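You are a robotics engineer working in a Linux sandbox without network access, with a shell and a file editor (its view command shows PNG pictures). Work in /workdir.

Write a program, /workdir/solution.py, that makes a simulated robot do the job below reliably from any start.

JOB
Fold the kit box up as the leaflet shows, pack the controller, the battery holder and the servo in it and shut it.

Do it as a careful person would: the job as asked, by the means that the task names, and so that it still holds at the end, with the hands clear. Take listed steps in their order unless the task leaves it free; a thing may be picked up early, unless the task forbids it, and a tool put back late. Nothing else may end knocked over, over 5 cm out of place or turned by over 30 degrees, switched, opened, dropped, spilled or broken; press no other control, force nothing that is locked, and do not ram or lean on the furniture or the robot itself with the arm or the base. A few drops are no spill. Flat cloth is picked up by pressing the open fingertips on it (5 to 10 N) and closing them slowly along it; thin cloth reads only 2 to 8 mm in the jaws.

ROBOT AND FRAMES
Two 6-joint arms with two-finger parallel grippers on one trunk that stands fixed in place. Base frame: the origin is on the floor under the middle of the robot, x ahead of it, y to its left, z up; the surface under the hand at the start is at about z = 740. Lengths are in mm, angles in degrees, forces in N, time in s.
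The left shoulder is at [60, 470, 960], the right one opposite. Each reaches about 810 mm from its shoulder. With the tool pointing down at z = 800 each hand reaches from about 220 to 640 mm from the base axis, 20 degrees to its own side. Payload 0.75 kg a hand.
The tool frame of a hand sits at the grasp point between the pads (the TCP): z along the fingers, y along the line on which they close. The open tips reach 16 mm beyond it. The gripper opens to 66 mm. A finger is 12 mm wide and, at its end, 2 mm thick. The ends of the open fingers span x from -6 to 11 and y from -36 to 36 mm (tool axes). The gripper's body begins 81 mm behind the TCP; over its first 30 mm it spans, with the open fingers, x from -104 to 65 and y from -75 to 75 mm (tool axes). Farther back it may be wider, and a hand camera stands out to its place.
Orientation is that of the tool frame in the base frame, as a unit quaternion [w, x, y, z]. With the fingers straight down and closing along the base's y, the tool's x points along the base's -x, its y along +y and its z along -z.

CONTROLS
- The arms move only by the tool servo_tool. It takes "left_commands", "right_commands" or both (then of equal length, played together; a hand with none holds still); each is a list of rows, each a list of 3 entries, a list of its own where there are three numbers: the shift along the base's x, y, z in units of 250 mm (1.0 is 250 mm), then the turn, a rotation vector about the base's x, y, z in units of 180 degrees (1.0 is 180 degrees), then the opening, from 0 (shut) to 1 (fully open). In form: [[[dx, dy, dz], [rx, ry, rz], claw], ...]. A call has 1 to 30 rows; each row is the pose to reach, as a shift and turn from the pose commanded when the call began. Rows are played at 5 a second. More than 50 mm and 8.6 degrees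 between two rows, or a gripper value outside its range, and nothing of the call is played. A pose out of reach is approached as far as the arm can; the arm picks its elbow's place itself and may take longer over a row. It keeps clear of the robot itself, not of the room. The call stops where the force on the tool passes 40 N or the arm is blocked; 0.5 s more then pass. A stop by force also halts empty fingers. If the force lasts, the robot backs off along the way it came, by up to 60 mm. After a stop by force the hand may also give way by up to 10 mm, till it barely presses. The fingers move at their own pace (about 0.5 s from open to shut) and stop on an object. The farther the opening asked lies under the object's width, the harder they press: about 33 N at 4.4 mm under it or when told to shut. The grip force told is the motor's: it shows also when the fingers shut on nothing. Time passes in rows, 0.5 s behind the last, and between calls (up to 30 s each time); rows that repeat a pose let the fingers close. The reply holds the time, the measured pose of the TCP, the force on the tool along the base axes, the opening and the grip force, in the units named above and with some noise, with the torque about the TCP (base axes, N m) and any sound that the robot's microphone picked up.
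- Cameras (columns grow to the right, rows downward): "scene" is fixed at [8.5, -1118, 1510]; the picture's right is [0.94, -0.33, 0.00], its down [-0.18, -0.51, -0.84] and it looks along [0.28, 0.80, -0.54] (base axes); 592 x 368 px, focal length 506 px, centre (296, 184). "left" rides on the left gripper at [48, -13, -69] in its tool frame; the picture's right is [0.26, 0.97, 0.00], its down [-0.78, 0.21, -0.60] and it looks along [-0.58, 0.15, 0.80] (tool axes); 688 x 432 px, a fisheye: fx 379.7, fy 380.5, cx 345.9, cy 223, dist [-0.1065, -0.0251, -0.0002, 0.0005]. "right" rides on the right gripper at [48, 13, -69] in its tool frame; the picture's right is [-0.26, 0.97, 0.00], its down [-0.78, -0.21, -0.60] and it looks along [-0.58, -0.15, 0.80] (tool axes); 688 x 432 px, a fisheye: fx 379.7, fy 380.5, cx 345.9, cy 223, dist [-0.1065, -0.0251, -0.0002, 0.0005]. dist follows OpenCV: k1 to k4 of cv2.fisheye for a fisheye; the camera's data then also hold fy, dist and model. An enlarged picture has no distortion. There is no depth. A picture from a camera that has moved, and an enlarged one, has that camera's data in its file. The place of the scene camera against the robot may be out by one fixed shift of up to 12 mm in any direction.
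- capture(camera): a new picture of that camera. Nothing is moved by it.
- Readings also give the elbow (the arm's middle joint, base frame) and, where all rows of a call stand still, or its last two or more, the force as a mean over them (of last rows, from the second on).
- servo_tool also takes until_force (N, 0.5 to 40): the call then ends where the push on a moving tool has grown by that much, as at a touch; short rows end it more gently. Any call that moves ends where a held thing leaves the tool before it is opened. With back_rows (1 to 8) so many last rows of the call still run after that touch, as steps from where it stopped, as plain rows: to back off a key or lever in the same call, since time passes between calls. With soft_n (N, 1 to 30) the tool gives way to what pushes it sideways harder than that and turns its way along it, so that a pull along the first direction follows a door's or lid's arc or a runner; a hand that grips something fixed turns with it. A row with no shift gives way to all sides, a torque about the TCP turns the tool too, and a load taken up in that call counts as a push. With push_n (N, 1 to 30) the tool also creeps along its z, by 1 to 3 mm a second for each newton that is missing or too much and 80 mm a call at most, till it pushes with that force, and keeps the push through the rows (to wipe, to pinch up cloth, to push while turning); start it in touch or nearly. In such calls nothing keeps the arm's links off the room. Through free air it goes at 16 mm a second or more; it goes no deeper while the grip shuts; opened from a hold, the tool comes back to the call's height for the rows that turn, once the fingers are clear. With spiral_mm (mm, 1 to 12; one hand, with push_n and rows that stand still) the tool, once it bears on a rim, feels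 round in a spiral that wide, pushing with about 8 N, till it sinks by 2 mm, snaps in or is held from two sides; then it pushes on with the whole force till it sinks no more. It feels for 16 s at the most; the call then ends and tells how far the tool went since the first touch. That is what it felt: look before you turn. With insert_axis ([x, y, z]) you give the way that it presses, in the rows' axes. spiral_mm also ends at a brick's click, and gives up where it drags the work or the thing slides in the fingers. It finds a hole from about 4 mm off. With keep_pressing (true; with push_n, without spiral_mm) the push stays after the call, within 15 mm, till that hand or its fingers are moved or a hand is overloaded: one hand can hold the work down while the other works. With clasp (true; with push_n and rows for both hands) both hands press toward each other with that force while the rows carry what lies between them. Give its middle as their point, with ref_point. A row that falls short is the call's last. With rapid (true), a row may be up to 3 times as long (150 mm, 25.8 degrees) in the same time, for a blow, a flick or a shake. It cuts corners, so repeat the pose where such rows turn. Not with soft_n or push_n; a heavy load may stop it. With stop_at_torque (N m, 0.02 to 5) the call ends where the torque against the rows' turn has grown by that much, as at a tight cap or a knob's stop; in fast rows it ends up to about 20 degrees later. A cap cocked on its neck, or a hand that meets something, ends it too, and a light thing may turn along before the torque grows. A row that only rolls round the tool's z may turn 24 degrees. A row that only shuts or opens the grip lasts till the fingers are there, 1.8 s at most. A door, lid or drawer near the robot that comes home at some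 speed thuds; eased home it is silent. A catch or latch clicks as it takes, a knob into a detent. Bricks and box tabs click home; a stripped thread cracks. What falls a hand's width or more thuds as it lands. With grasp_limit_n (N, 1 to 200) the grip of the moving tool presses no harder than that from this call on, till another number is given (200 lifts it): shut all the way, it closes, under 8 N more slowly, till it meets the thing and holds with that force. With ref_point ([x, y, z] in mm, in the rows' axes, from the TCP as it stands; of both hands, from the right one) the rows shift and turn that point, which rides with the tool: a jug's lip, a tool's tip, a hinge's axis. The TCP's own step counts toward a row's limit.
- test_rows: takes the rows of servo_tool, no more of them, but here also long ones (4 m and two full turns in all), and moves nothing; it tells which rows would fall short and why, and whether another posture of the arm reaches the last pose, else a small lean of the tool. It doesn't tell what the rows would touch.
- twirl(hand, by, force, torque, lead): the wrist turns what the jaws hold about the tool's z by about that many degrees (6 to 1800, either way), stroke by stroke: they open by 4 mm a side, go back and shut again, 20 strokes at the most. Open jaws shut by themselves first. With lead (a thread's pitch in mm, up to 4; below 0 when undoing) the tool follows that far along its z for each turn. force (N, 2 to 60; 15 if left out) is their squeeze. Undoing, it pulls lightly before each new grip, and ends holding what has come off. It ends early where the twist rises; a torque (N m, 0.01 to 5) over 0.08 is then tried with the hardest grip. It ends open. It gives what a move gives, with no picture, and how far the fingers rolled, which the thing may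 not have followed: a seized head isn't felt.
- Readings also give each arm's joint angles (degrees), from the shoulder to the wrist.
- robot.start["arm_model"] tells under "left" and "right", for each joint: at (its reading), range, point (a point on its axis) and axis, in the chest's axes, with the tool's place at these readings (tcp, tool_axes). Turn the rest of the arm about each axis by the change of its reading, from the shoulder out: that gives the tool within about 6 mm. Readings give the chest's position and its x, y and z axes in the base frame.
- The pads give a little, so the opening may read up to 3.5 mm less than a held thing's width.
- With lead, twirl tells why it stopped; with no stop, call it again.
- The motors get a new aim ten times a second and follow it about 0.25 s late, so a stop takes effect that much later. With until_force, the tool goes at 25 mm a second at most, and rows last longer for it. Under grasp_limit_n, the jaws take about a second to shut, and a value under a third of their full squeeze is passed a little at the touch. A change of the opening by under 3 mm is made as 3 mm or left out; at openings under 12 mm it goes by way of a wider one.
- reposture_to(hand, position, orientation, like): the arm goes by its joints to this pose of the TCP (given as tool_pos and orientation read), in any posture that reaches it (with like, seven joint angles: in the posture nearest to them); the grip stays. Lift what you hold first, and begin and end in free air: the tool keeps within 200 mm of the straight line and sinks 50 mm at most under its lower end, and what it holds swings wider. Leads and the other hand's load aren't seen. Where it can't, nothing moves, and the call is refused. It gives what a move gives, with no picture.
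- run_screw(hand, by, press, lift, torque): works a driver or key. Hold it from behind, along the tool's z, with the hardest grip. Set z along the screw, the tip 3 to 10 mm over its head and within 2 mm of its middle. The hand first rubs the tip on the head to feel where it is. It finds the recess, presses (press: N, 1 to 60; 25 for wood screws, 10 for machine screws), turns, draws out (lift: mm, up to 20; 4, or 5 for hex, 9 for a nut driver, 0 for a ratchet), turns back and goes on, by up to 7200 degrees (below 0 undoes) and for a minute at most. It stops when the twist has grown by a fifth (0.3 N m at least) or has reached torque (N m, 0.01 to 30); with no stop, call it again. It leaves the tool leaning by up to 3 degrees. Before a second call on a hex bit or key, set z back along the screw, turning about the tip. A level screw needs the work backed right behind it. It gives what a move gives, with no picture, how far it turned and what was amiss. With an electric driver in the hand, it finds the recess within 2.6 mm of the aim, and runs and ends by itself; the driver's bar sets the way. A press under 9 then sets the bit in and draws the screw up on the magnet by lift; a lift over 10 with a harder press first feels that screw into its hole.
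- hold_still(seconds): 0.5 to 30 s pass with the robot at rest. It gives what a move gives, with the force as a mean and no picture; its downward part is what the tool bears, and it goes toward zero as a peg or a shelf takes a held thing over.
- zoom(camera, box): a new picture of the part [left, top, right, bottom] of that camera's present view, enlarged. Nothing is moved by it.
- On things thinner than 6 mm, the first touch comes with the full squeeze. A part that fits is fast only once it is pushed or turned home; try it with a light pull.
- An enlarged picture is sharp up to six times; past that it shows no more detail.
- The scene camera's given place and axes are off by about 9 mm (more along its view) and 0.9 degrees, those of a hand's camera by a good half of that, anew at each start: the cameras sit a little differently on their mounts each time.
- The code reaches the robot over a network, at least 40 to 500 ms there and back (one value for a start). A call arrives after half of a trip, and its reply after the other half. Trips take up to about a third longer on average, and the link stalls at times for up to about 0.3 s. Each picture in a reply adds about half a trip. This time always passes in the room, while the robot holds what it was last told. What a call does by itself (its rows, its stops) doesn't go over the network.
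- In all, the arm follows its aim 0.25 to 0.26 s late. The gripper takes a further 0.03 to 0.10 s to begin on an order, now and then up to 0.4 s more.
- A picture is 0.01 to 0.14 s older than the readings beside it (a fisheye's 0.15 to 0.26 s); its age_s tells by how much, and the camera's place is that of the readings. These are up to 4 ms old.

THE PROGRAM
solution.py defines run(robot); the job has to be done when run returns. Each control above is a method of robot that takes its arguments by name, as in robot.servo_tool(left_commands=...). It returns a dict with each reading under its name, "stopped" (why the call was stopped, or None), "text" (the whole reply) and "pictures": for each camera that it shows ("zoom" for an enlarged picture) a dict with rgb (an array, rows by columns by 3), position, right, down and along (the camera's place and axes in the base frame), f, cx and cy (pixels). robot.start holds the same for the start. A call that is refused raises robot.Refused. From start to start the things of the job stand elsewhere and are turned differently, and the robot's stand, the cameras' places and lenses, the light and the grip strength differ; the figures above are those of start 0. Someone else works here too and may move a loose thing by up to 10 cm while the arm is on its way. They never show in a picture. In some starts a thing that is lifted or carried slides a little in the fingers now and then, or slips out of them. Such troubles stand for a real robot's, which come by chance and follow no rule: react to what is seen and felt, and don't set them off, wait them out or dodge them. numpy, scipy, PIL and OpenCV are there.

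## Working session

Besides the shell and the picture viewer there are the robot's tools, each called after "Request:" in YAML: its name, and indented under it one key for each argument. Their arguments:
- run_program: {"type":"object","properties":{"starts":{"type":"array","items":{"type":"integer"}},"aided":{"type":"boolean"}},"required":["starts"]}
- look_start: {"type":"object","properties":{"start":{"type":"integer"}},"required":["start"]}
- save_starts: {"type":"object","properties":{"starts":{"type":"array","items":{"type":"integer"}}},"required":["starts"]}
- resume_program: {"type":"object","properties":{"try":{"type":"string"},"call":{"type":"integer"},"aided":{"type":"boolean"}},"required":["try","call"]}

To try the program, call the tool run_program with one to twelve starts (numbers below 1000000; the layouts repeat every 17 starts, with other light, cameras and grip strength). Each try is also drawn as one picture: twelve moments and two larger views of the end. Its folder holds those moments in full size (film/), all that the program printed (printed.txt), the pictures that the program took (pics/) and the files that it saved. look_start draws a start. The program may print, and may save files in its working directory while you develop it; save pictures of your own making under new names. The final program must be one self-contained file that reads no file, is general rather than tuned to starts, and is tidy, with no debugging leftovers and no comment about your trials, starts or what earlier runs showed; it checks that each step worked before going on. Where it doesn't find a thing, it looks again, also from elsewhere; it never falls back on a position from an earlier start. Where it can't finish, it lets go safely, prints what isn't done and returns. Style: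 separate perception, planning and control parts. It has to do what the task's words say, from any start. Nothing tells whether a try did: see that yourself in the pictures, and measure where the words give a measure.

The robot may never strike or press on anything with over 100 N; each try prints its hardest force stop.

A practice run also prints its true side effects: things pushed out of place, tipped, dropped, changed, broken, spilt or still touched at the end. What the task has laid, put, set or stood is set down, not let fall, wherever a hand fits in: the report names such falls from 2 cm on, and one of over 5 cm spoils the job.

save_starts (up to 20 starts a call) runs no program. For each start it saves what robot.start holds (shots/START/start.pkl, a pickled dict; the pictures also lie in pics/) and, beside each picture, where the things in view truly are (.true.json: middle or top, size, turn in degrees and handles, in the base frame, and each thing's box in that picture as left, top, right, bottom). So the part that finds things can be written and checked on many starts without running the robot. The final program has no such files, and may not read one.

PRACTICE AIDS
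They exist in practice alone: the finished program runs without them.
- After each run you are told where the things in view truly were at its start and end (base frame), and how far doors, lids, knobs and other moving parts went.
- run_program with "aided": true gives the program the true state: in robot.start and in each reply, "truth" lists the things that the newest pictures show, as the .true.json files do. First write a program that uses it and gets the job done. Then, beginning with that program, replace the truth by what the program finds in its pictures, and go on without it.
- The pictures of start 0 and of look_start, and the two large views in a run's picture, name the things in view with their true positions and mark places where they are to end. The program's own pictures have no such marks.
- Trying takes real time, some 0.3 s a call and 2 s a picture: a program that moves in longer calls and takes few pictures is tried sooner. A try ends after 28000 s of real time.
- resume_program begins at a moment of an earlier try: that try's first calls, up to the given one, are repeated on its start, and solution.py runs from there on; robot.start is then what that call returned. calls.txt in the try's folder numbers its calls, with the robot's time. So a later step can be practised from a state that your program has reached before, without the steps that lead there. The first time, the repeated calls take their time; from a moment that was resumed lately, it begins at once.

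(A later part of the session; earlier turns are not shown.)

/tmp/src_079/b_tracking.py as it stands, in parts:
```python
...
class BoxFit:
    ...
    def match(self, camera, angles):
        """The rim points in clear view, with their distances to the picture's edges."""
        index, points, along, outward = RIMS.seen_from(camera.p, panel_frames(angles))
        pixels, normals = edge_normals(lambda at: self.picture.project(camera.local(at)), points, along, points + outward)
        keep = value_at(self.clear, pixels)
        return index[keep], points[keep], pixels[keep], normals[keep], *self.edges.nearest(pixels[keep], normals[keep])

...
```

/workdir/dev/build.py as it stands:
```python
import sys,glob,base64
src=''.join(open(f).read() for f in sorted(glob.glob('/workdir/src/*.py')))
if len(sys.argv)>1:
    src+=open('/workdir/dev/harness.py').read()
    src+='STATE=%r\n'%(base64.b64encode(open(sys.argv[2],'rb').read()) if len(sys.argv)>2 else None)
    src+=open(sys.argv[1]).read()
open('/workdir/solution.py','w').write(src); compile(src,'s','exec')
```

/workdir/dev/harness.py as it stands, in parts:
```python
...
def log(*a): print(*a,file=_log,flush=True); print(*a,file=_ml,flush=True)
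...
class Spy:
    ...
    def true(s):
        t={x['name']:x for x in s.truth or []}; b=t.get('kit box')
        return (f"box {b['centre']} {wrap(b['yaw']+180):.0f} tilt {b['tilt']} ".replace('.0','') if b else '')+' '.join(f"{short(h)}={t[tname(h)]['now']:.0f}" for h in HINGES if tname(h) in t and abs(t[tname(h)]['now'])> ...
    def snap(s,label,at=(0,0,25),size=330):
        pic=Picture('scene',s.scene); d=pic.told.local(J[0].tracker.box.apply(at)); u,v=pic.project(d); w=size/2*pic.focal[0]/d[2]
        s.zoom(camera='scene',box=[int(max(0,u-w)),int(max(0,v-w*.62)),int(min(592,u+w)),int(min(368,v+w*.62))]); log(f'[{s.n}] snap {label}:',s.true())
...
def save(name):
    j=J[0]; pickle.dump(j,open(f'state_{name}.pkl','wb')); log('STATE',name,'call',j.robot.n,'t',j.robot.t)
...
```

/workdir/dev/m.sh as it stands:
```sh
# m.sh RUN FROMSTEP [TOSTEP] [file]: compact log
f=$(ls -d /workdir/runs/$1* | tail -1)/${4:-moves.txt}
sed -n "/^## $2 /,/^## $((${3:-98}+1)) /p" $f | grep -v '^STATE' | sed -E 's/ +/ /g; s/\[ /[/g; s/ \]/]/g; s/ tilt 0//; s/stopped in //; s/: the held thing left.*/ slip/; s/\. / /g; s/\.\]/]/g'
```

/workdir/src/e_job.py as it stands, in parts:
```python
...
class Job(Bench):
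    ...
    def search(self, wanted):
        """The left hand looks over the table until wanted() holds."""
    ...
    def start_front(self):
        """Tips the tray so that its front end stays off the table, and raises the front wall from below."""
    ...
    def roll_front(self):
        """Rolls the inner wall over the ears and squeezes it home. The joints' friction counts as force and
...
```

Request:
run_program:
  starts: [102,117,105,109,112,128,138,125]
  aided: true

```text
start 102: the program ran to its end; ended at 651 s after 268 calls; force stops 0; side effects: none; picture: runs/081_start102/film.png
truly, at the start (base frame, mm): kit box middle [347.0, -101.0, 741.0], turned -146.0 degrees; controller middle [559.0, 183.0, 750.0], turned -108.0 degrees; kit box inside top [348.0, -102.0, 743.0], turned -146.0 degrees; battery holder middle [430.0, 149.0, 750.0], turned 51.0 degrees; servo middle [293.0, 199.0, 750.0], turned 78.0 degrees; kit box front wall middle [283.0, -8.0, 741.0], turned to -0.0 degrees (shut 90.0, open 0.0); kit box left side middle [443.0, -35.0, 741.0], turned to 0.0 degrees (shut 90.0, open 0.0); kit box wall top middle [267.0, 16.0, 741.0], turned to -0.0 degrees (shut 90.0, open 0.0); kit box right side middle [250.0, -167.0, 741.0], turned to 0.0 degrees (shut 90.0, open 0.0); kit box left front ear middle [379.0, 58.0, 741.0], turned to -0.0 degrees (shut 90.0, open 0.0); kit box back wall middle [410.0, -193.0, 741.0], turned to -0.0 degrees (shut 90.0, open 0.0); kit box inner wall middle [251.0, 39.0, 741.0], turned to -0.0 degrees (shut 90.0, open 0.0); kit box right front ear middle [187.0, -74.0, 741.0], turned to -0.0 degrees (shut 90.0, open 0.0); kit box left back ear middle [506.0, -127.0, 741.0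], turned to 0.0 degrees (shut 90.0, open 0.0); kit box right back ear middle [313.0, -259.0, 741.0], turned to 0.0 degrees (shut 90.0, open 0.0); kit box lid middle [471.0, -282.0, 741.0], turned to 0.0 degrees (shut 90.0, open 0.0)
truly, at the end (base frame, mm): kit box middle [465.0, 15.0, 770.0], turned -90.0 degrees; controller middle [508.0, 286.0, 750.0], turned -109.0 degrees; kit box inside top [466.0, 15.0, 772.0], turned -90.0 degrees; battery holder middle [395.0, 268.0, 750.0], turned 47.0 degrees; servo middle [291.0, 269.0, 750.0], turned 77.0 degrees; kit box inner wall middle [349.0, 15.0, 790.0], turned to 72.2 degrees (shut 90.0, open 0.0); kit box left front ear middle [378.0, 77.0, 765.0], turned to 88.5 degrees (shut 90.0, open 0.0); kit box left side middle [457.0, 105.0, 794.0], turned to 91.9 degrees (shut 90.0, open 0.0); kit box front wall middle [360.0, 15.0, 753.0], turned to 46.3 degrees (shut 90.0, open 0.0); kit box left back ear middle [537.0, 76.0, 820.0], turned to 88.3 degrees (shut 90.0, open 0.0); kit box right front ear middle [376.0, -48.0, 766.0], turned to 86.0 degrees (shut 90.0, open 0.0); kit box right side middle [456.0, -77.0, 794.0], turned to 89.1 degrees (shut 90.0, open 0.0); kit box back wall middle [567.0, 14.0, 814.0], turned to 20.5 degrees (shut 90.0, open 0.0); kit box right back ear middle [536.0, -49.0, 821.0], turned to 88.2 degrees (shut 90.0, open 0.0); kit box left lid wing middle [649.0, 120.0, 888.0], turned to 1.3 degrees (shut 90.0, open 0.0); kit box lid middle [646.0, 14.0, 886.0], turned to 3.6 degrees (shut 90.0, open 0.0)
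truly, parts that move: kit box front wall turns from 90 (shut) to 0 (open) degrees: -0 at the start, -0 to 90.6 on the way, 46.3 at the end; kit box left side turns from 90 (shut) to 0 (open) degrees: 0 at the start, 0 to 158.1 on the way, 91.9 at the end; kit box wall top turns from 90 (shut) to 0 (open) degrees: -0 at the start, -0 to 68.5 on the way, 27.7 at the end; kit box right side turns from 90 (shut) to 0 (open) degrees: 0 at the start, 0 to 151.6 on the way, 89.1 at the end; kit box left front ear turns from 90 (shut) to 0 (open) degrees: -0 at the start, -69 to 150.3 on the way, 88.5 at the end; kit box back wall turns from 90 (shut) to 0 (open) degrees: -0 at the start, -0.4 to 31 on the way, 20.5 at the end; kit box inner wall turns from 90 (shut) to 0 (open) degrees: -0 at the start, -0 to 122.7 on the way, 72.2 at the end; kit box right front ear turns from 90 (shut) to 0 (open) degrees: -0 at the start, -47.3 to 91.4 on the way, 86 at the end
Could not get the battery holder out of the way: the left hand has shut on 0 mm, not on 38 mm.
Could not get the battery holder out of the way: it is not where it was.
Could not roll in the front wall: it does not stay up.
Could not roll in the front wall: its tabs have not clicked home.
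Could not roll in the front wall: the inner wall does not go in.
Could not roll in the front wall: it does not stay up.
Could not roll in the front wall: the inner wall does not go in.

start 117: the program ran to its end; ended at 450 s after 194 calls; force stops 0; side effects: none; picture: runs/081_start117/film.png
truly, at the start (base frame, mm): kit box middle [326.0, -215.0, 741.0], turned -152.0 degrees; controller middle [482.0, 69.0, 750.0], turned -122.0 degrees; kit box inside top [327.0, -217.0, 743.0], turned -152.0 degrees; battery holder middle [319.0, 242.0, 750.0], turned -173.0 degrees; servo middle [372.0, 62.0, 750.0], turned -17.0 degrees; kit box back wall middle [379.0, -314.0, 741.0], turned to -0.0 degrees (shut 90.0, open 0.0); kit box left back ear middle [482.0, -259.0, 741.0], turned to 0.0 degrees (shut 90.0, open 0.0); kit box left side middle [429.0, -160.0, 741.0], turned to 0.0 degrees (shut 90.0, open 0.0); kit box lid middle [429.0, -409.0, 741.0], turned to 0.0 degrees (shut 90.0, open 0.0); kit box left lid wing middle [525.0, -361.0, 741.0], turned to 0.0 degrees (shut 90.0, open 0.0); kit box right back ear middle [275.0, -369.0, 741.0], turned to 0.0 degrees (shut 90.0, open 0.0); kit box left front ear middle [376.0, -61.0, 741.0], turned to -0.0 degrees (shut 90.0, open 0.0); kit box right side middle [223.0, -271.0, 741.0], turned to 0.0 degrees (shut 90.0, open 0.0); kit box inner wall middle [246.0, -66.0, 741.0], turned to -0.0 degrees (shut 90.0, open 0.0); leaflet middle [685.0, -209.0, 873.0], turned -79.0 degrees; kit box front wall middle [273.0, -116.0, 741.0], turned to -0.0 degrees (shut 90.0, open 0.0)
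truly, at the end (base frame, mm): kit box wall top middle [387.0, 55.0, 793.0], turned to 89.8 degrees (shut 90.0, open 0.0); kit box lid flap middle [386.0, 47.0, 774.0], turned to 88.1 degrees (shut 90.0, open 0.0); kit box front wall middle [387.0, 58.0, 767.0], turned to 89.4 degrees (shut 90.0, open 0.0); kit box lid middle [377.0, -35.0, 794.0], turned to 91.5 degrees (shut 90.0, open 0.0); kit box right lid wing middle [291.0, -22.0, 774.0], turned to 91.1 degrees (shut 90.0, open 0.0); kit box right side middle [287.0, -18.0, 767.0], turned to 90.4 degrees (shut 90.0, open 0.0); kit box left side middle [469.0, -38.0, 767.0], turned to 90.1 degrees (shut 90.0, open 0.0); kit box back wall middle [368.0, -115.0, 767.0], turned to 87.4 degrees (shut 90.0, open 0.0); leaflet middle [685.0, -209.0, 873.0], turned -79.0 degrees
truly, parts that move: kit box back wall turns from 90 (shut) to 0 (open) degrees: -0 at the start, -0.8 to 87.4 on the way, 87.4 at the end; kit box left back ear turns from 90 (shut) to 0 (open) degrees: 0 at the start, -65.3 to 154.8 on the way, 89.8 at the end; kit box left side turns from 90 (shut) to 0 (open) degrees: 0 at the start, 0 to 158.2 on the way, 90.1 at the end; kit box lid turns from 90 (shut) to 0 (open) degrees: 0 at the start, -3.6 to 91.5 on the way, 91.5 at the end; kit box left lid wing turns from 90 (shut) to 0 (open) degrees: 0 at the start, 0 to 122.5 on the way, 92.3 at the end; kit box right back ear turns from 90 (shut) to 0 (open) degrees: 0 at the start, -47.3 to 152.2 on the way, 88.3 at the end; kit box left front ear turns from 90 (shut) to 0 (open) degrees: -0 at the start, -69.5 to 145.2 on the way, 89.6 at the end; kit box right side turns from 90 (shut) to 0 (open) degrees: 0 at the start, -0.1 to 151.6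 on the way, 90.4 at the end

start 105: the program ran to its end; ended at 428 s after 187 calls; force stops 0; side effects: none; picture: runs/081_start105/film.png
truly, at the start (base frame, mm): kit box middle [393.0, -184.0, 741.0], turned 153.0 degrees; controller middle [292.0, 254.0, 750.0], turned -154.0 degrees; kit box inside top [392.0, -186.0, 743.0], turned 153.0 degrees; battery holder middle [555.0, 142.0, 750.0], turned 69.0 degrees; servo middle [345.0, 71.0, 750.0], turned 154.0 degrees; kit box right side middle [288.0, -132.0, 741.0], turned to 0.0 degrees (shut 90.0, open 0.0); kit box right front ear middle [338.0, -32.0, 741.0], turned to -0.0 degrees (shut 90.0, open 0.0); kit box front wall middle [443.0, -84.0, 741.0], turned to -0.0 degrees (shut 90.0, open 0.0); kit box right back ear middle [238.0, -232.0, 741.0], turned to 0.0 degrees (shut 90.0, open 0.0); kit box wall top middle [456.0, -58.0, 741.0], turned to -0.0 degrees (shut 90.0, open 0.0); kit box inner wall middle [468.0, -33.0, 741.0], turned to -0.0 degrees (shut 90.0, open 0.0); kit box back wall middle [342.0, -285.0, 741.0], turned to -0.0 degrees (shut 90.0, open 0.0); kit box left side middle [497.0, -237.0, 741.0], turned to 0.0 degrees (shut 90.0, open 0.0); kit box left front ear middle [548.0, -136.0, 741.0], turned to -0.0 degrees (shut 90.0, open 0.0); kit box right lid wing middle [198.0, -336.0, 741.0], turned to 0.0 degrees (shut 90.0, open 0.0); kit box left back ear middle [447.0, -337.0, 741.0], turned to 0.0 degrees (shut 90.0, open 0.0)
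truly, at the end (base frame, mm): kit box wall top middle [387.0, 45.0, 793.0], turned to 87.1 degrees (shut 90.0, open 0.0); kit box lid flap middle [386.0, 36.0, 780.0], turned to 89.5 degrees (shut 90.0, open 0.0); kit box inner wall middle [386.0, 41.0, 768.0], turned to 92.1 degrees (shut 90.0, open 0.0); kit box front wall middle [387.0, 48.0, 767.0], turned to 89.4 degrees (shut 90.0, open 0.0); kit box lid middle [374.0, -45.0, 797.0], turned to 89.6 degrees (shut 90.0, open 0.0); kit box right lid wing middle [289.0, -28.0, 777.0], turned to 92.3 degrees (shut 90.0, open 0.0); kit box right side middle [284.0, -24.0, 767.0], turned to 89.9 degrees (shut 90.0, open 0.0); kit box left side middle [465.0, -51.0, 767.0], turned to 90.0 degrees (shut 90.0, open 0.0); kit box back wall middle [362.0, -125.0, 767.0], turned to 87.3 degrees (shut 90.0, open 0.0); leaflet middle [718.0, -147.0, 873.0], turned -101.0 degrees
truly, parts that move: kit box right side turns from 90 (shut) to 0 (open) degrees: 0 at the start, 0 to 153.8 on the way, 89.9 at the end; kit box right front ear turns from 90 (shut) to 0 (open) degrees: -0 at the start, -55.2 to 150.2 on the way, 89.6 at the end; kit box front wall turns from 90 (shut) to 0 (open) degrees: -0 at the start, -0 to 90.5 on the way, 89.4 at the end; kit box right back ear turns from 90 (shut) to 0 (open) degrees: 0 at the start, -55.1 to 155.6 on the way, 90.4 at the end; kit box wall top turns from 90 (shut) to 0 (open) degrees: -0 at the start, -0 to 97.4 on the way, 87.1 at the end; kit box inner wall turns from 90 (shut) to 0 (open) degrees: -0 at the start, -0 to 103.4 on the way, 92.1 at the end; kit box back wall turns from 90 (shut) to 0 (open) degrees: -0 at the start, -0.6 to 87.3 on the way, 87.3 at the end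; kit box left side turns from 90 (shut) to 0 (open) degrees: 0 at the start, -0.2 to 158.3 on the way, 90 at the end

start 109: the program ran to its end; ended at 453 s after 178 calls; force stops 0; side effects: none; picture: runs/081_start109/film.png
truly, at the start (base frame, mm): kit box middle [351.0, -104.0, 741.0], turned 157.0 degrees; controller middle [344.0, 179.0, 750.0], turned 138.0 degrees; kit box inside top [351.0, -106.0, 743.0], turned 157.0 degrees; battery holder middle [517.0, 268.0, 750.0], turned -95.0 degrees; servo middle [356.0, 290.0, 750.0], turned -73.0 degrees; kit box back wall middle [307.0, -207.0, 741.0], turned to -0.0 degrees (shut 90.0, open 0.0); kit box right side middle [244.0, -58.0, 741.0], turned to 0.0 degrees (shut 90.0, open 0.0); kit box left side middle [459.0, -151.0, 741.0], turned to 0.0 degrees (shut 90.0, open 0.0); kit box front wall middle [396.0, -1.0, 741.0], turned to -0.0 degrees (shut 90.0, open 0.0); kit box right back ear middle [200.0, -160.0, 741.0], turned to 0.0 degrees (shut 90.0, open 0.0); kit box wall top middle [407.0, 25.0, 741.0], turned to -0.0 degrees (shut 90.0, open 0.0); kit box left back ear middle [414.0, -253.0, 741.0], turned to 0.0 degrees (shut 90.0, open 0.0); kit box right front ear middle [289.0, 45.0, 741.0], turned to -0.0 degrees (shut 90.0, open 0.0); kit box left front ear middle [503.0, -47.0, 741.0], turned to -0.0 degrees (shut 90.0, open 0.0); kit box inner wall middle [419.0, 51.0, 741.0], turned to -0.0 degrees (shut 90.0, open 0.0); kit box lid middle [264.0, -305.0, 741.0], turned to 0.0 degrees (shut 90.0, open 0.0)
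truly, at the end (base frame, mm): kit box wall top middle [396.0, 53.0, 793.0], turned to 87.1 degrees (shut 90.0, open 0.0); kit box lid flap middle [395.0, 44.0, 771.0], turned to 87.1 degrees (shut 90.0, open 0.0); kit box inner wall middle [396.0, 49.0, 768.0], turned to 92.1 degrees (shut 90.0, open 0.0); kit box front wall middle [396.0, 56.0, 767.0], turned to 89.4 degrees (shut 90.0, open 0.0); kit box lid middle [385.0, -37.0, 792.0], turned to 92.7 degrees (shut 90.0, open 0.0); kit box right lid wing middle [300.0, -23.0, 772.0], turned to 92.7 degrees (shut 90.0, open 0.0); kit box right side middle [295.0, -19.0, 767.0], turned to 89.8 degrees (shut 90.0, open 0.0); kit box left side middle [476.0, -42.0, 767.0], turned to 90.0 degrees (shut 90.0, open 0.0); kit box back wall middle [375.0, -117.0, 767.0], turned to 87.6 degrees (shut 90.0, open 0.0); leaflet middle [641.0, -37.0, 873.0], turned -81.0 degrees
truly, parts that move: kit box back wall turns from 90 (shut) to 0 (open) degrees: -0 at the start, -0.5 to 87.6 on the way, 87.6 at the end; kit box right side turns from 90 (shut) to 0 (open) degrees: 0 at the start, 0 to 151.4 on the way, 89.8 at the end; kit box left side turns from 90 (shut) to 0 (open) degrees: 0 at the start, -0.2 to 158.2 on the way, 90 at the end; kit box front wall turns from 90 (shut) to 0 (open) degrees: -0 at the start, -0.1 to 90.5 on the way, 89.4 at the end; kit box right back ear turns from 90 (shut) to 0 (open) degrees: 0 at the start, -46.7 to 154.7 on the way, 89.8 at the end; kit box wall top turns from 90 (shut) to 0 (open) degrees: -0 at the start, -0 to 97.5 on the way, 87.1 at the end; kit box left back ear turns from 90 (shut) to 0 (open) degrees: 0 at the start, -66.4 to 154.7 on the way, 90 at the end; kit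 box right front ear turns from 90 (shut) to 0 (open) degrees: -0 at the start, -46.8 to 148.6 on the way, 89.6 at the end

start 112: the program ran to its end; ended at 463 s after 197 calls; force stops 1, the hardest at 40 N; side effects: none; picture: runs/081_start112/film.png
truly, at the start (base frame, mm): kit box middle [354.0, 13.0, 741.0], turned 163.0 degrees; controller middle [519.0, 284.0, 750.0], turned -27.0 degrees; kit box inside top [353.0, 12.0, 743.0], turned 163.0 degrees; battery holder middle [499.0, 377.0, 750.0], turned 13.0 degrees; servo middle [282.0, 243.0, 750.0], turned -48.0 degrees; kit box right side middle [241.0, 47.0, 741.0], turned to 0.0 degrees (shut 90.0, open 0.0); kit box right back ear middle [209.0, -60.0, 741.0], turned to 0.0 degrees (shut 90.0, open 0.0); kit box back wall middle [321.0, -94.0, 741.0], turned to -0.0 degrees (shut 90.0, open 0.0); kit box right front ear middle [274.0, 155.0, 741.0], turned to -0.0 degrees (shut 90.0, open 0.0); kit box front wall middle [386.0, 121.0, 741.0], turned to -0.0 degrees (shut 90.0, open 0.0); kit box wall top middle [394.0, 148.0, 741.0], turned to -0.0 degrees (shut 90.0, open 0.0); kit box left side middle [466.0, -21.0, 741.0], turned to 0.0 degrees (shut 90.0, open 0.0); kit box inner wall middle [402.0, 176.0, 741.0], turned to -0.0 degrees (shut 90.0, open 0.0); kit box left back ear middle [434.0, -128.0, 741.0], turned to 0.0 degrees (shut 90.0, open 0.0); kit box left front ear middle [498.0, 87.0, 741.0], turned to -0.0 degrees (shut 90.0, open 0.0); kit box right lid wing middle [187.0, -169.0, 741.0], turned to 0.0 degrees (shut 90.0, open 0.0)
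truly, at the end (base frame, mm): kit box wall top middle [393.0, 56.0, 793.0], turned to 89.6 degrees (shut 90.0, open 0.0); kit box lid flap middle [392.0, 48.0, 776.0], turned to 88.6 degrees (shut 90.0, open 0.0); kit box front wall middle [393.0, 60.0, 767.0], turned to 89.4 degrees (shut 90.0, open 0.0); kit box lid middle [382.0, -34.0, 795.0], turned to 90.8 degrees (shut 90.0, open 0.0); kit box right lid wing middle [297.0, -20.0, 775.0], turned to 92.6 degrees (shut 90.0, open 0.0); kit box right side middle [292.0, -16.0, 767.0], turned to 89.9 degrees (shut 90.0, open 0.0); kit box left side middle [474.0, -37.0, 767.0], turned to 90.1 degrees (shut 90.0, open 0.0); kit box back wall middle [372.0, -114.0, 767.0], turned to 87.5 degrees (shut 90.0, open 0.0); leaflet middle [666.0, -9.0, 873.0], turned -93.0 degrees
truly, parts that move: kit box right side turns from 90 (shut) to 0 (open) degrees: 0 at the start, 0 to 152 on the way, 89.9 at the end; kit box right back ear turns from 90 (shut) to 0 (open) degrees: 0 at the start, -48.8 to 157.4 on the way, 91.4 at the end; kit box back wall turns from 90 (shut) to 0 (open) degrees: -0 at the start, -0.2 to 87.5 on the way, 87.5 at the end; kit box right front ear turns from 90 (shut) to 0 (open) degrees: -0 at the start, -48.8 to 147.2 on the way, 89.6 at the end; kit box front wall turns from 90 (shut) to 0 (open) degrees: -0 at the start, -0.1 to 90.5 on the way, 89.4 at the end; kit box wall top turns from 90 (shut) to 0 (open) degrees: -0 at the start, -0 to 96.4 on the way, 89.6 at the end; kit box left side turns from 90 (shut) to 0 (open) degrees: 0 at the start, -0.2 to 158.5 on the way, 90.1 at the end; kit box inner wall turns from 90 (shut) to 0 (open) degrees: -0 at the start, -0 to 101.3 on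 the way, 89.6 at the end
Could not raise one side: it has slipped out of the fingers.

start 128: the program ran to its end; ended at 433 s after 177 calls; force stops 0; side effects: none; picture: runs/081_start128/film.png
truly, at the start (base frame, mm): kit box middle [403.0, -67.0, 741.0], turned 149.0 degrees; controller middle [574.0, 138.0, 750.0], turned -57.0 degrees; kit box inside top [402.0, -68.0, 743.0], turned 149.0 degrees; battery holder middle [306.0, 254.0, 750.0], turned 123.0 degrees; servo middle [540.0, 282.0, 750.0], turned 123.0 degrees; kit box back wall middle [345.0, -163.0, 741.0], turned to -0.0 degrees (shut 90.0, open 0.0); kit box right side middle [302.0, -7.0, 741.0], turned to 0.0 degrees (shut 90.0, open 0.0); kit box right back ear middle [245.0, -103.0, 741.0], turned to 0.0 degrees (shut 90.0, open 0.0); kit box right front ear middle [360.0, 90.0, 741.0], turned to -0.0 degrees (shut 90.0, open 0.0); kit box left side middle [503.0, -127.0, 741.0], turned to 0.0 degrees (shut 90.0, open 0.0); kit box left back ear middle [446.0, -223.0, 741.0], turned to 0.0 degrees (shut 90.0, open 0.0); kit box lid middle [290.0, -255.0, 741.0], turned to -0.0 degrees (shut 90.0, open 0.0); kit box front wall middle [460.0, 29.0, 741.0], turned to -0.0 degrees (shut 90.0, open 0.0); kit box right lid wing middle [197.0, -204.0, 741.0], turned to 0.0 degrees (shut 90.0, open 0.0); kit box inner wall middle [490.0, 79.0, 741.0], turned to -0.0 degrees (shut 90.0, open 0.0); kit box wall top middle [475.0, 54.0, 741.0], turned to -0.0 degrees (shut 90.0, open 0.0)
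truly, at the end (base frame, mm): kit box wall top middle [397.0, 59.0, 793.0], turned to 88.9 degrees (shut 90.0, open 0.0); kit box lid flap middle [396.0, 51.0, 781.0], turned to 89.6 degrees (shut 90.0, open 0.0); kit box front wall middle [398.0, 63.0, 767.0], turned to 89.4 degrees (shut 90.0, open 0.0); kit box lid middle [385.0, -31.0, 797.0], turned to 89.4 degrees (shut 90.0, open 0.0); kit box right lid wing middle [301.0, -15.0, 778.0], turned to 92.6 degrees (shut 90.0, open 0.0); kit box right side middle [295.0, -11.0, 767.0], turned to 89.2 degrees (shut 90.0, open 0.0); kit box left side middle [477.0, -36.0, 767.0], turned to 90.0 degrees (shut 90.0, open 0.0); kit box back wall middle [375.0, -111.0, 767.0], turned to 87.3 degrees (shut 90.0, open 0.0); leaflet middle [785.0, -214.0, 873.0], turned -90.0 degrees
truly, parts that move: kit box back wall turns from 90 (shut) to 0 (open) degrees: -0 at the start, -0.7 to 87.3 on the way, 87.3 at the end; kit box right side turns from 90 (shut) to 0 (open) degrees: 0 at the start, 0 to 149.9 on the way, 89.2 at the end; kit box right back ear turns from 90 (shut) to 0 (open) degrees: 0 at the start, -40.9 to 154 on the way, 89.5 at the end; kit box right front ear turns from 90 (shut) to 0 (open) degrees: -0 at the start, -40.9 to 149 on the way, 89.6 at the end; kit box left side turns from 90 (shut) to 0 (open) degrees: 0 at the start, -0.3 to 158.5 on the way, 90 at the end; kit box left back ear turns from 90 (shut) to 0 (open) degrees: 0 at the start, -66.4 to 154.9 on the way, 89.9 at the end; kit box lid turns from 90 (shut) to 0 (open) degrees: -0 at the start, -4.9 to 90.2 on the way, 89.4 at the end; kit box front wall turns from 90 (shut) to 0 (open) degrees: -0 at the start, -0 to 90.5 on the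 way, 89.4 at the end

start 138: the program ran to its end; ended at 432 s after 176 calls; force stops 0; side effects: none; picture: runs/081_start138/film.png
truly, at the start (base frame, mm): kit box middle [347.0, 2.0, 741.0], turned 149.0 degrees; controller middle [461.0, 247.0, 750.0], turned -81.0 degrees; kit box inside top [346.0, 1.0, 743.0], turned 149.0 degrees; battery holder middle [335.0, 374.0, 750.0], turned 77.0 degrees; servo middle [294.0, 249.0, 750.0], turned -82.0 degrees; kit box right side middle [247.0, 63.0, 741.0], turned to 0.0 degrees (shut 90.0, open 0.0); kit box right front ear middle [306.0, 159.0, 741.0], turned to -0.0 degrees (shut 90.0, open 0.0); kit box right back ear middle [189.0, -32.0, 741.0], turned to 0.0 degrees (shut 90.0, open 0.0); kit box front wall middle [405.0, 98.0, 741.0], turned to -0.0 degrees (shut 90.0, open 0.0); kit box back wall middle [288.0, -94.0, 741.0], turned to -0.0 degrees (shut 90.0, open 0.0); kit box wall top middle [420.0, 123.0, 741.0], turned to -0.0 degrees (shut 90.0, open 0.0); kit box inner wall middle [435.0, 147.0, 741.0], turned to -0.0 degrees (shut 90.0, open 0.0); kit box left side middle [447.0, -59.0, 741.0], turned to 0.0 degrees (shut 90.0, open 0.0); kit box left front ear middle [505.0, 37.0, 741.0], turned to -0.0 degrees (shut 90.0, open 0.0); kit box left back ear middle [388.0, -154.0, 741.0], turned to 0.0 degrees (shut 90.0, open 0.0); kit box right lid wing middle [139.0, -132.0, 741.0], turned to 0.0 degrees (shut 90.0, open 0.0)
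truly, at the end (base frame, mm): kit box wall top middle [391.0, 49.0, 793.0], turned to 89.4 degrees (shut 90.0, open 0.0); kit box lid flap middle [390.0, 40.0, 774.0], turned to 88.1 degrees (shut 90.0, open 0.0); kit box front wall middle [391.0, 52.0, 767.0], turned to 89.4 degrees (shut 90.0, open 0.0); kit box lid middle [378.0, -41.0, 794.0], turned to 91.4 degrees (shut 90.0, open 0.0); kit box right lid wing middle [293.0, -25.0, 774.0], turned to 92.6 degrees (shut 90.0, open 0.0); kit box right side middle [288.0, -21.0, 767.0], turned to 90.3 degrees (shut 90.0, open 0.0); kit box left side middle [469.0, -47.0, 767.0], turned to 90.6 degrees (shut 90.0, open 0.0); kit box back wall middle [367.0, -121.0, 767.0], turned to 87.5 degrees (shut 90.0, open 0.0); leaflet middle [685.0, -46.0, 873.0], turned -86.0 degrees
truly, parts that move: kit box right side turns from 90 (shut) to 0 (open) degrees: 0 at the start, 0 to 154.1 on the way, 90.3 at the end; kit box right front ear turns from 90 (shut) to 0 (open) degrees: -0 at the start, -56.2 to 149.7 on the way, 89.6 at the end; kit box right back ear turns from 90 (shut) to 0 (open) degrees: 0 at the start, -56.1 to 154.8 on the way, 89.6 at the end; kit box front wall turns from 90 (shut) to 0 (open) degrees: -0 at the start, -0 to 90.5 on the way, 89.4 at the end; kit box back wall turns from 90 (shut) to 0 (open) degrees: -0 at the start, -0.5 to 87.5 on the way, 87.5 at the end; kit box wall top turns from 90 (shut) to 0 (open) degrees: -0 at the start, -0 to 97.4 on the way, 89.4 at the end; kit box inner wall turns from 90 (shut) to 0 (open) degrees: -0 at the start, -0 to 100.7 on the way, 89.8 at the end; kit box left side turns from 90 (shut) to 0 (open) degrees: 0 at the start, -0.1 to 158.5 on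 the way, 90.6 at the end

start 125: the program ran to its end; ended at 461 s after 207 calls; force stops 0; side effects: none; picture: runs/081_start125/film.png
truly, at the start (base frame, mm): kit box middle [341.0, -151.0, 741.0], turned 161.0 degrees; controller middle [565.0, 149.0, 750.0], turned 47.0 degrees; kit box inside top [340.0, -153.0, 743.0], turned 161.0 degrees; battery holder middle [375.0, 138.0, 750.0], turned 76.0 degrees; servo middle [282.0, 304.0, 750.0], turned 141.0 degrees; kit box front wall middle [377.0, -45.0, 741.0], turned to -0.0 degrees (shut 90.0, open 0.0); kit box inner wall middle [396.0, 9.0, 741.0], turned to -0.0 degrees (shut 90.0, open 0.0); kit box wall top middle [387.0, -18.0, 741.0], turned to -0.0 degrees (shut 90.0, open 0.0); kit box right front ear middle [267.0, -7.0, 741.0], turned to -0.0 degrees (shut 90.0, open 0.0); kit box right side middle [230.0, -113.0, 741.0], turned to 0.0 degrees (shut 90.0, open 0.0); kit box left side middle [451.0, -190.0, 741.0], turned to 0.0 degrees (shut 90.0, open 0.0); kit box left front ear middle [488.0, -83.0, 741.0], turned to -0.0 degrees (shut 90.0, open 0.0); kit box back wall middle [304.0, -257.0, 741.0], turned to -0.0 degrees (shut 90.0, open 0.0); kit box right back ear middle [193.0, -219.0, 741.0], turned to 0.0 degrees (shut 90.0, open 0.0); kit box left back ear middle [415.0, -295.0, 741.0], turned to 0.0 degrees (shut 90.0, open 0.0); leaflet middle [651.0, -174.0, 873.0], turned -87.0 degrees
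truly, at the end (base frame, mm): kit box wall top middle [389.0, 52.0, 792.0], turned to 90.9 degrees (shut 90.0, open 0.0); kit box lid flap middle [388.0, 43.0, 772.0], turned to 87.4 degrees (shut 90.0, open 0.0); kit box inner wall middle [389.0, 48.0, 767.0], turned to 88.3 degrees (shut 90.0, open 0.0); kit box front wall middle [389.0, 55.0, 767.0], turned to 89.4 degrees (shut 90.0, open 0.0); kit box lid middle [379.0, -39.0, 793.0], turned to 92.3 degrees (shut 90.0, open 0.0); kit box right lid wing middle [294.0, -26.0, 773.0], turned to 92.4 degrees (shut 90.0, open 0.0); kit box right side middle [289.0, -21.0, 767.0], turned to 89.6 degrees (shut 90.0, open 0.0); kit box left lid wing middle [465.0, -45.0, 773.0], turned to 92.6 degrees (shut 90.0, open 0.0); kit box left side middle [471.0, -42.0, 767.0], turned to 90.1 degrees (shut 90.0, open 0.0); kit box back wall middle [370.0, -119.0, 767.0], turned to 87.5 degrees (shut 90.0, open 0.0); leaflet middle [651.0, -174.0, 873.0], turned -87.0 degrees
truly, parts that move: kit box front wall turns from 90 (shut) to 0 (open) degrees: -0 at the start, -0.1 to 90.5 on the way, 89.4 at the end; kit box inner wall turns from 90 (shut) to 0 (open) degrees: -0 at the start, -0 to 102.3 on the way, 88.3 at the end; kit box wall top turns from 90 (shut) to 0 (open) degrees: -0 at the start, -0 to 97.7 on the way, 90.9 at the end; kit box right front ear turns from 90 (shut) to 0 (open) degrees: -0 at the start, -45.3 to 148.3 on the way, 89.6 at the end; kit box right side turns from 90 (shut) to 0 (open) degrees: 0 at the start, 0 to 151 on the way, 89.6 at the end; kit box left side turns from 90 (shut) to 0 (open) degrees: 0 at the start, 0 to 158.1 on the way, 90.1 at the end; kit box left front ear turns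 from 90 (shut) to 0 (open) degrees: -0 at the start, -69.4 to 148.5 on the way, 89.6 at the end; kit box back wall turns from 90 (shut) to 0 (open) degrees: -0 at the start, -0.5 to 87.5 on the way, 87.5 at the end
Could not pack the controller: the left hand has shut on 0 mm, not on 50 mm.
Could not pack the controller: it is not where it was.
```

```bash
cd /workdir; sh dev/m.sh 081_start102 10 10 | cut -c1-200 | head -70
```

```text
## 10 roll in the front wall
 107 t232 l~ [-94 56 71] e [-1.1 1 -0.8] F [11 -10 -5] w30.2 0N
 109 t243 l [-93 43 106] e [0.7 -1.7 -0.1] F [-2 0 -8] w29.8 0N
 110 t246 l~ [1 181 84] e [0.6 -0.6 -0.7] F [2 0 4] w65.7 0N
 111 t248 l [1 154 27] e [1.3 -1 2.1] F [-12 6 4] w65.7 0N
 112 t250 r~ [0 -36 24] e [0.1 -1.1 -0.9] F [-8 -9 7] w0.0 26N
 113 t252 r [0 -35 3] e [-0 0.1 -2.3] F [-3 -6 20] w0.0 26N
 114 t256 l [0 114 93] e [0.1 -1.1 0.1] F [15 -9 -5] w65.9 0N
 115 t258 l~ [-1 201 78] e [-1 -0.3 1.1] F [13 -6 -7] w65.7 0N
[116] look l ok 94 0.69 [404.9 -60.9 -6] T394,-55,-5 front=39/38 back=7/8 ns=87?/84
 117 t260 l~ [0 202 78] e [-0.4 -0.3 2.4] F [-10 4 4] w44.7 0N
 !! 119 row 16 (left hand) slip
 119 t268 l [4 79 31] e [4.3 4.5 5] F [1 -1 0] w27.9 4N
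 120 t270 l [6 86 24] e [6.2 5.9 9.5] F [-5 11 19] w8.8 31N
 120 t270 r [-1 -34 3] e [-1.3 1.3 -2.5] F [-6 -2 19] w0.0 25N
 121 t271 r [-3 -42 36] e [-2.6 -6.6 -7.4] F [6 6 -9] w0.0 26N
 122 t275 l [1 86 72] e [1 3.1 -5] F [0 1 -8] w28.6 2N
 123 t278 l~ [-16 78 62] e [-15.7 -2.7 -14.4] F [0 -7 -3] w39.1 7N
 124 t280 l [-12 81 36] e [-12.2 0.4 -18.5] F [2 -7 11] w14.7 33N
 125 t282 l [-16 84 47] e [-1.6 2.3 -3.5] F [12 -11 -5] w25.8 2N
 125 t282 r [3 -48 63] e [-1.6 -4.1 -4.2] F [9 10 -9] w0.0 26N
 126 t283 l [-17 84 58] e [0.5 0.8 -3.5] F [-1 1 -8] w46.0 1N
 126 t283 r [1 -57 69] e [-1.1 -1.8 -6.8] F [10 11 -8] w0.0 26N
 127 t285 l [-22 86 95] e [0.8 1.9 -3.5] F [0 0 -7] w65.9 0N
 127 t285 r [1 -78 98] e [-0.1 -1.4 -5.7] F [11 11 -8] w0.0 26N
 128 t288 l~ [-58 170 167] e [0 2.9 -2.6] F [14 -13 1] w65.9 0N
 128 t288 r~ [-16 -234 165] e [-0.3 -1.4 -4.5] F [13 9 -2] w65.7 0N
[129] look l FAIL 52 0.20 [404.9 -60.9 -6] T427,-62,29 front=45?/51 top=45?/38 inner=45?/67 fs=83/88 ns=87?/88
[130] look r ok 299 0.80 [434.4 -65.3 27.9] T427,-62,29 front=57?/51 top=34?/38 inner=65?/67 fs=84/88 ns=89/88
[131] look l ok 177 0.74 [432.6 -65.2 28.1] T427,-62,29 front=55/51 top=18?/38 inner=84?/67 fs=84/88
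 132 t300 l~ [2 157 165] e [1.5 -0.2 0.7] F [-2 18 -3] w65.9 0N
[133] look l ok 172 0.72 [432.2 -64.2 28] T427,-62,29 front=56/51 top=18?/38 inner=83?/67 fs=85/88
 134 t302 l~ [-59 131 164] e [-1.2 -1.7 0.6] F [-1 19 -3] w65.9 0N
[135] look l ok 129 0.68 [433.2 -64 27.9] T427,-62,29 front=56/51 top=18?/38 inner=83?/67 fs=85/88
 136 t304 l~ [56 132 164] e [-1.8 -1.2 -0] F [-6 21 -4] w65.9 0N
[137] look l ok 139 0.71 [433 -64.2 27.9] T427,-62,29 front=56/51 top=18?/38 inner=83?/67
 138 t308 l~ [-83 76 166] e [-1 0.7 1.6] F [1 29 -5] w65.9 0N
[139] look l ok 155 0.92 [434.2 -64.4 27.8] T427,-62,29 front=54/51 top=20?/38 inner=82?/67
 140 t311 l~ [21 187 169] e [0.1 -0.9 -1] F [4 -18 0] w65.9 0N
 141 t314 r~ [-94 -46 72] e [-1.3 -0.7 2.2] F [-14 -3 3] w35.7 0N
 141 t314 l~ [54 174 124] e [0.3 -0.4 -2] F [7 -14 -3] w65.9 0N
 142 t316 r [-93 -43 32] e [-0.4 1.6 0.6] F [-1 0 7] w1.9 33N
 143 t319 r [-130 36 33] e [-1.4 1.2 -1] F [15 6 -9] w1.9 33N
 144 t321 r [-95 -45 101] e [-2.3 0.5 -1.2] F [-1 -1 -10] w65.9 0N
[145] look r ok 94 0.73 [400.8 -56.3 -4.1] T389,-55,-3 front=54/51 top=20?/37 inner=81?/67
 146 t325 r~ [0 -36 15] e [0.4 -0.6 0.1] F [-10 -10 7] w0.0 26N
 146 t325 l~ [0 104 92] e [-0.2 0.2 0] F [-8 7 1] w16.0 0N
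 147 t327 r [0 -36 3] e [0.1 -1.4 -2.2] F [1 -2 20] w0.0 26N
 !! 148 row 23 (left hand) slip
 148 t333 l [0 76 25] e [0.2 1.6 -1.5] F [0 0 0] w26.0 2N
 149 t335 l [1 82 19] e [1.5 2.3 3.8] F [-9 13 10] w8.2 22N
 149 t335 r [1 -36 3] e [1.3 -0.7 -2.6] F [-9 -10 24] w0.0 27N
 150 t337 r [-1 -37 38] e [-0.9 -2.4 -5.3] F [11 11 -9] w0.0 26N
 151 t341 l [-1 84 72] e [-0.6 1.4 -4.5] F [1 -3 -7] w29.8 1N
 152 t343 l~ [-2 83 72] e [-1.8 1.6 -3.9] F [5 -5 -6] w0.0 0N
 153 t346 l [-3 84 45] e [-2.5 3.1 -9] F [6 -5 18] w0.0 0N
 154 t347 l [1 78 75] e [0.6 -2.9 -1.2] F [0 1 -8] w0.0 0N
 155 t348 l [-1 77 89] e [1 -1.5 -0.5] F [0 1 -7] w0.0 0N
 155 t348 r [-1 -48 47] e [0 -1.5 -5.6] F [10 11 -9] w0.0 26N
 156 t349 l [-3 75 104] e [0.1 -1.4 -0.5] F [6 -6 -5] w0.0 0N
 156 t349 r [-2 -56 54] e [-0.4 -1.7 -6.7] F [11 11 -8] w0.0 26N
 157 t351 l [-9 74 142] e [0.6 -1.3 -0.9] F [1 0 -6] w0.0 0N
 157 t351 r [-1 -78 84] e [-0.6 -2.5 -5] F [11 11 -8] w0.0 26N
 158 t354 l~ [-47 162 170] e [1.3 -1.8 0.4] F [12 -12 -2] w65.9 0N
 158 t354 r~ [-19 -238 166] e [-0.4 -1.8 -4.5] F [13 10 -3] w65.9 0N
[159] look l ok 173 0.70 [423.7 -80 15.5] T420,-81,16 front=52?/44 top=44?/35 inner=51?/70
[160] look r ok 197 0.70 [426 -80.6 15.6] T420,-81,16 front=52?/44 top=44?/35 inner=51?/70
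[161] look l ok 183 0.73 [425.5 -81 15.6] T420,-81,16 front=53?/44 top=44?/35 inner=51?/70
 162 t361 l~ [0 184 117] e [-0.1 0.8 0.1] F [-6 14 1] w65.9 0N
[163] look l ok 118 0.80 [425.1 -81.1 15.7] T420,-81,16 front=48?/44 top=40?/35 inner=59?/70 fs=87/92
```

```bash
cd /workdir && sh dev/m.sh 081_start117 10 10 | cut -c1-200 | head -40; grep look runs/081_start102/log.txt | head -30 | cut -c1-170
```

```text
## 10 roll in the front wall
 86 t205 l~ [-95 55 73] e [-0.9 0.3 0.7] F [11 -12 -5] w29.9 0N
 88 t216 l [-95 46 103] e [-1.4 1.5 -3.1] F [-1 1 -9] w29.9 0N
 89 t218 l~ [-2 184 87] e [-2.1 2.5 2] F [3 -1 5] w65.5 0N
 90 t221 l [-1 155 24] e [-1.1 -0.1 -1.7] F [-12 8 6] w65.5 0N
 91 t223 r~ [-2 -34 24] e [-2.2 0.5 -0.9] F [-6 -7 7] w0.0 26N
 92 t224 r [-3 -34 3] e [-2.6 0.6 -2] F [-11 -12 24] w0.0 25N
 93 t229 l [1 116 90] e [0.9 0.7 -3.3] F [17 -9 -6] w65.5 0N
 94 t230 l~ [0 200 74] e [-0.2 -1.3 -3.5] F [14 -6 -7] w65.5 0N
[95] look l ok 88 0.61 [401.4 -55.6 -4.3] T398,-57,-4 front=39/38 back=7/8
 96 t233 l~ [-1 202 75] e [-0.6 0.4 -1.4] F [13 -6 -8] w44.6 0N
 98 t241 l [3 74 33] e [2.8 0.1 7.3] F [-15 17 9] w29.4 5N
 !! 99 row 3 (left hand) slip
 100 t244 l [4 79 27] e [4 -1.2 12.1] F [-20 23 19] w17.9 31N
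 100 t244 r [0 -36 3] e [-0 -0.6 -2] F [-2 -1 17] w0.0 26N
 101 t251 l [1 84 13] e [0.9 0.5 0.3] F [-12 15 4] w8.3 27N
 101 t251 r [0 -36 3] e [-0.2 -0.5 -1.9] F [-1 -2 18] w0.0 26N
 102 t252 r [-3 -39 35] e [-3 -4.4 -8.4] F [0 1 -9] w0.0 26N
 !! 103 ['heard: click, click']
 103 t256 l [-3 84 71] e [-3 1.1 -6.3] F [-1 1 -8] w30.1 0N
 104 t258 l~ [-2 82 72] e [-1.7 1.2 -4.4] F [11 -13 -5] w0.0 5N
 105 t260 l [-2 81 53] e [-2 0.4 -1.3] F [-15 17 19] w0.0 5N
 106 t261 l [-3 81 74] e [-2.6 -0 -2.3] F [2 -2 -6] w0.0 5N
## 11 see that the back ears are still in
[3] look l ok 236 0.90 [ 366.4 -100.2   33. ] T347,-101,34 
[4] look r ok 227 0.90 [ 355.4 -105.2   31. ] T347,-101,34 
[6] look l ok 240 0.90 [ 351.8 -105.5   32.8] T347,-101,34 
[7] look r ok 183 0.72 [ 353.6 -104.7   33. ] T347,-101,34 
[9] look l ok 267 0.89 [ 353.6 -104.6   33. ] T347,-101,34 
[10] look r ok 189 0.89 [ 353.5 -104.8   33. ] T347,-101,34 
[24] look l ok 274 0.88 [ 353.1 -104.5   33.1] T347,-101,34 
[25] look r ok 247 0.92 [ 352.9 -104.8   33.1] T347,-101,34 
[32] look l ok 277 0.89 [ 352.2 -104.2   33.1] T347,-101,34 
[33] look r ok 247 0.92 [ 352.3 -104.9   33.1] T347,-101,34 
[58] look r ok 120 0.71 [ 352.6 -105.    33.1] T347,-101,34 
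[62] look r ok 137 0.81 [399.3 -55.4  -4.2] T392,-51,-3 ns=22/22 nbe=-0/-1
[65] look r ok 80 0.94 [399.4 -55.9  -4.3] T392,-51,-3 
[69] look r ok 103 0.92 [399.9 -56.4  -4. ] T393,-51,-3 ns=90/89 nfe=-22?/-22 nbe=-22?/-22
[71] look r ok 126 0.91 [400.8 -55.7  -3.9] T393,-51,-3 nfe=-24/-22 nbe=-22?
[75] look r ok 119 0.94 [402.5 -58.3  -5.4] T395,-54,-5 fs=16/17 fbe=1/0 nbe=-22?
[78] look r ok 101 0.72 [402.7 -58.9  -5.3] T395,-54,-5 nbe=-22?
[82] look r ok 117 0.74 [402.6 -59.6  -6.1] T394,-56,-5 fs=92/92 ffe=-34/-35 fbe=-34/-34 nbe=-22?/-22
[88] look r ok 191 0.85 [400.2 -60.2  -6.1] T394,-56,-5 ns=87/87 nbe=90/90
[93] look r ok 94 0.86 [402.4 -60.5  -6.1] T394,-56,-5 fs=86/88 fbe=75?/90
[95] look r ok 182 0.85 [402.6 -59.9  -6.2] T394,-56,-5 fbe=89/90
[101] look l ok 143 0.82 [401.  -59.7  -6.4] T394,-56,-5 ns=87?/86 nfe=86/86
[106] look l ok 98 0.92 [402.8 -59.   -6.1] T394,-56,-5 fs=83/84 ffe=87/88 ns=87?
[116] look l ok 94 0.69 [404.9 -60.9  -6. ] T394,-55,-5 front=39/38 back=7/8 ns=87?/84
[129] look l FAIL 52 0.20 [404.9 -60.9  -6. ] T427,-62,29 front=45?/51 top=45?/38 inner=45?/67 fs=83/88 ns=87?/88
[130] look r ok 299 0.80 [434.4 -65.3  27.9] T427,-62,29 front=57?/51 top=34?/38 inner=65?/67 fs=84/88 ns=89/88
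[131] look l ok 177 0.74 [432.6 -65.2  28.1] T427,-62,29 front=55/51 top=18?/38 inner=84?/67 fs=84/88
[133] look l ok 172 0.72 [432.2 -64.2  28. ] T427,-62,29 front=56/51 top=18?/38 inner=83?/67 fs=85/88
[135] look l ok 129 0.68 [433.2 -64.   27.9] T427,-62,29 front=56/51 top=18?/38 inner=83?/67 fs=85/88
[137] look l ok 139 0.71 [433.  -64.2  27.9] T427,-62,29 front=56/51 top=18?/38 inner=83?/67
```

```bash
cd /workdir && cat > dev/front.py <<'EOF'
import glob,re,sys
for d in sorted(sum([glob.glob(f'/workdir/runs/{p}*') for p in sys.argv[1:]],[])):
    try: T=open(d+'/moves.txt').read()
    except: continue
    m=re.search(r'## \d+ roll in the front wall\n(.*?)(\n## |\Z)',T,re.S)
    if not m: continue
    L=[re.sub(r' +',' ',l).replace('[ ','[').replace('. ',' ') for l in m[1].split('\n')]
    k=next((i for i,l in enumerate(L) if 'look' in l),0)
    out=[]
    for l in L[k+2:]:
        if 'click' in l: out.append('CLICK%d'%l.count('click'))
        elif '!!' in l and 'left the tool' not in l: out.append('STOP')
        g=re.match(r' \d+ t\d+ l~? \[(.*?)\].*w([\d.]+) (\d+)N',l)
        if g: out.append('%s,%s w%s'%(*g[1].split()[1:],g[2]))
        if ' l~' in l: break
    print(d.split('/')[-1][:3],d.split('start')[-1].ljust(4),' | '.join(out[:-1]))
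EOF
python3 dev/front.py 07 08
```

```text
071 21   80,24 w18.2 | 84,14 w8.0 | CLICK2 | 86,70 w30.1
071 28   79,25 w18.9 | CLICK2 | 85,14 w8.4 | 85,72 w30.2
071 39   80,27 w18.5 | 84,12 w8.2 | 82,70 w30.4 | 81,78 w50.5 | 79,87 w66.0 | 77,122 w66.0
071 41   
072 19   80,29 w17.1 | 85,13 w8.4 | CLICK2 | 84,73 w30.4
072 23   78,31 w15.7 | 81,14 w8.4 | 83,72 w30.4
072 27   
072 30   79,26 w18.7 | 84,15 w8.4 | CLICK2 | 86,69 w30.2
074 20   81,29 w18.0 | 85,11 w8.1 | CLICK2 | 84,72 w30.0
074 22   80,29 w17.3 | CLICK2 | 85,14 w8.3 | 84,73 w30.1
074 26   STOP | 76,30 w25.4 | 75,44 w45.6 | 75,57 w65.6 | 78,91 w65.6
074 29   79,27 w18.4 | CLICK2 | 83,18 w8.3 | 83,75 w30.2
074 31   79,29 w17.2 | 84,12 w8.1 | CLICK2 | 86,72 w30.1
074 32   79,24 w19.9 | 85,13 w8.4 | CLICK2 | 83,72 w30.1
074 33   79,24 w19.2 | 84,14 w8.3 | CLICK2 | 86,74 w30.2
079 103  76,33 w26.0 | 80,29 w18.3 | 83,17 w11.9 | 84,13 w8.4 | CLICK2 | 83,73 w30.1
079 113  76,23 w27.8 | 79,16 w0.0 | 84,74 w30.0
079 114  76,33 w26.5 | 80,24 w19.5 | 83,12 w8.3 | CLICK2 | 84,71 w30.2
079 116  76,33 w26.4 | 80,25 w17.2 | 84,13 w8.4 | CLICK2 | 85,71 w30.2
079 119  75,31 w28.1 | 79,25 w18.5 | 84,14 w8.2 | CLICK2 | 84,72 w30.4
079 25   76,31 w28.8 | 81,27 w17.8 | 85,14 w8.4 | CLICK2 | 87,74 w30.1
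079 26   75,34 w29.2 | 80,28 w15.6 | 80,20 w15.2 | CLICK2 | 83,18 w8.4 | 83,77 w30.4
081 102  79,31 w27.9 | 86,24 w8.8 | 86,72 w28.6
081 105  75,35 w29.0 | 80,25 w18.9 | 85,13 w8.0 | CLICK2 | 85,71 w30.1
081 109  75,33 w28.6 | 79,23 w18.3 | 83,13 w8.1 | CLICK2 | 85,72 w30.1
081 112  
081 117  74,33 w29.4 | 79,27 w17.9 | 84,13 w8.3 | CLICK2 | 84,71 w30.1
081 125  75,34 w28.7 | 80,30 w15.4 | 84,18 w8.4 | CLICK2 | 84,76 w30.2
081 128  75,33 w28.5 | 79,25 w18.9 | 84,15 w9.2 | CLICK2 | 85,73 w30.3
081 138  75,33 w28.4 | 79,26 w17.6 | CLICK2 | 85,14 w8.3 | 84,71 w30.2
```

```bash
cd /workdir && grep STATE runs/081_start102/log.txt | tail -2; sh dev/m.sh 072_start23 10 10 | cut -c1-150 | tail -12; cat > dev/exp_f.py <<'EOF'
def exp(j,r):
    do=j.do
    def d(*a,**k):
        try: do(*a,**k)
        finally: log('     T',r.n,r.true())
    j.do=d
    j.start_front(); save('f')
    j.roll_front()
    r.snap('end')
EOF
python3 dev/build.py dev/exp_f.py runs/081_start102/state_10.pkl
```

```text
STATE 9 call 101 t 212.6
STATE 10 call 106 t 229.2
[94] look l ok 85 0.53 [399.4 -53.8 -3.5] T403,-58,-3 front=39/38 back=6/7 ffe=89/86
 95 t228 l~ [0 201 76] e [0.4 -1.2 -0.2] F [14 -6 -7] w44.7 0N
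 !! 97 row 13 (left hand) slip
 98 t238 l [5 78 31] e [4.5 -2.1 18.6] F [-8 12 22] w15.7 32N
 99 t245 l [0 81 14] e [-0.3 -1.8 1] F [-12 14 7] w8.4 24N
 100 t246 r [-3 -38 38] e [-2.8 -2.7 -5.4] F [11 10 -6] w0.0 25N
 101 t250 l [-2 83 72] e [-2.3 0.3 -5.2] F [0 -1 -9] w30.4 0N
 102 t253 l~ [-2 82 71] e [-2.4 0.9 -5.4] F [13 -17 -6] w0.0 24N
 !! 103 ['heard: click, click']
 103 t255 l [-1 81 52] e [-1.4 0.1 -2.2] F [6 -9 22] w0.0 24N
 104 t256 l [-1 81 76] e [-1 -0.4 -0.5] F [7 -7 -6] w0.0 24N
## 11 fold up the far wing
```

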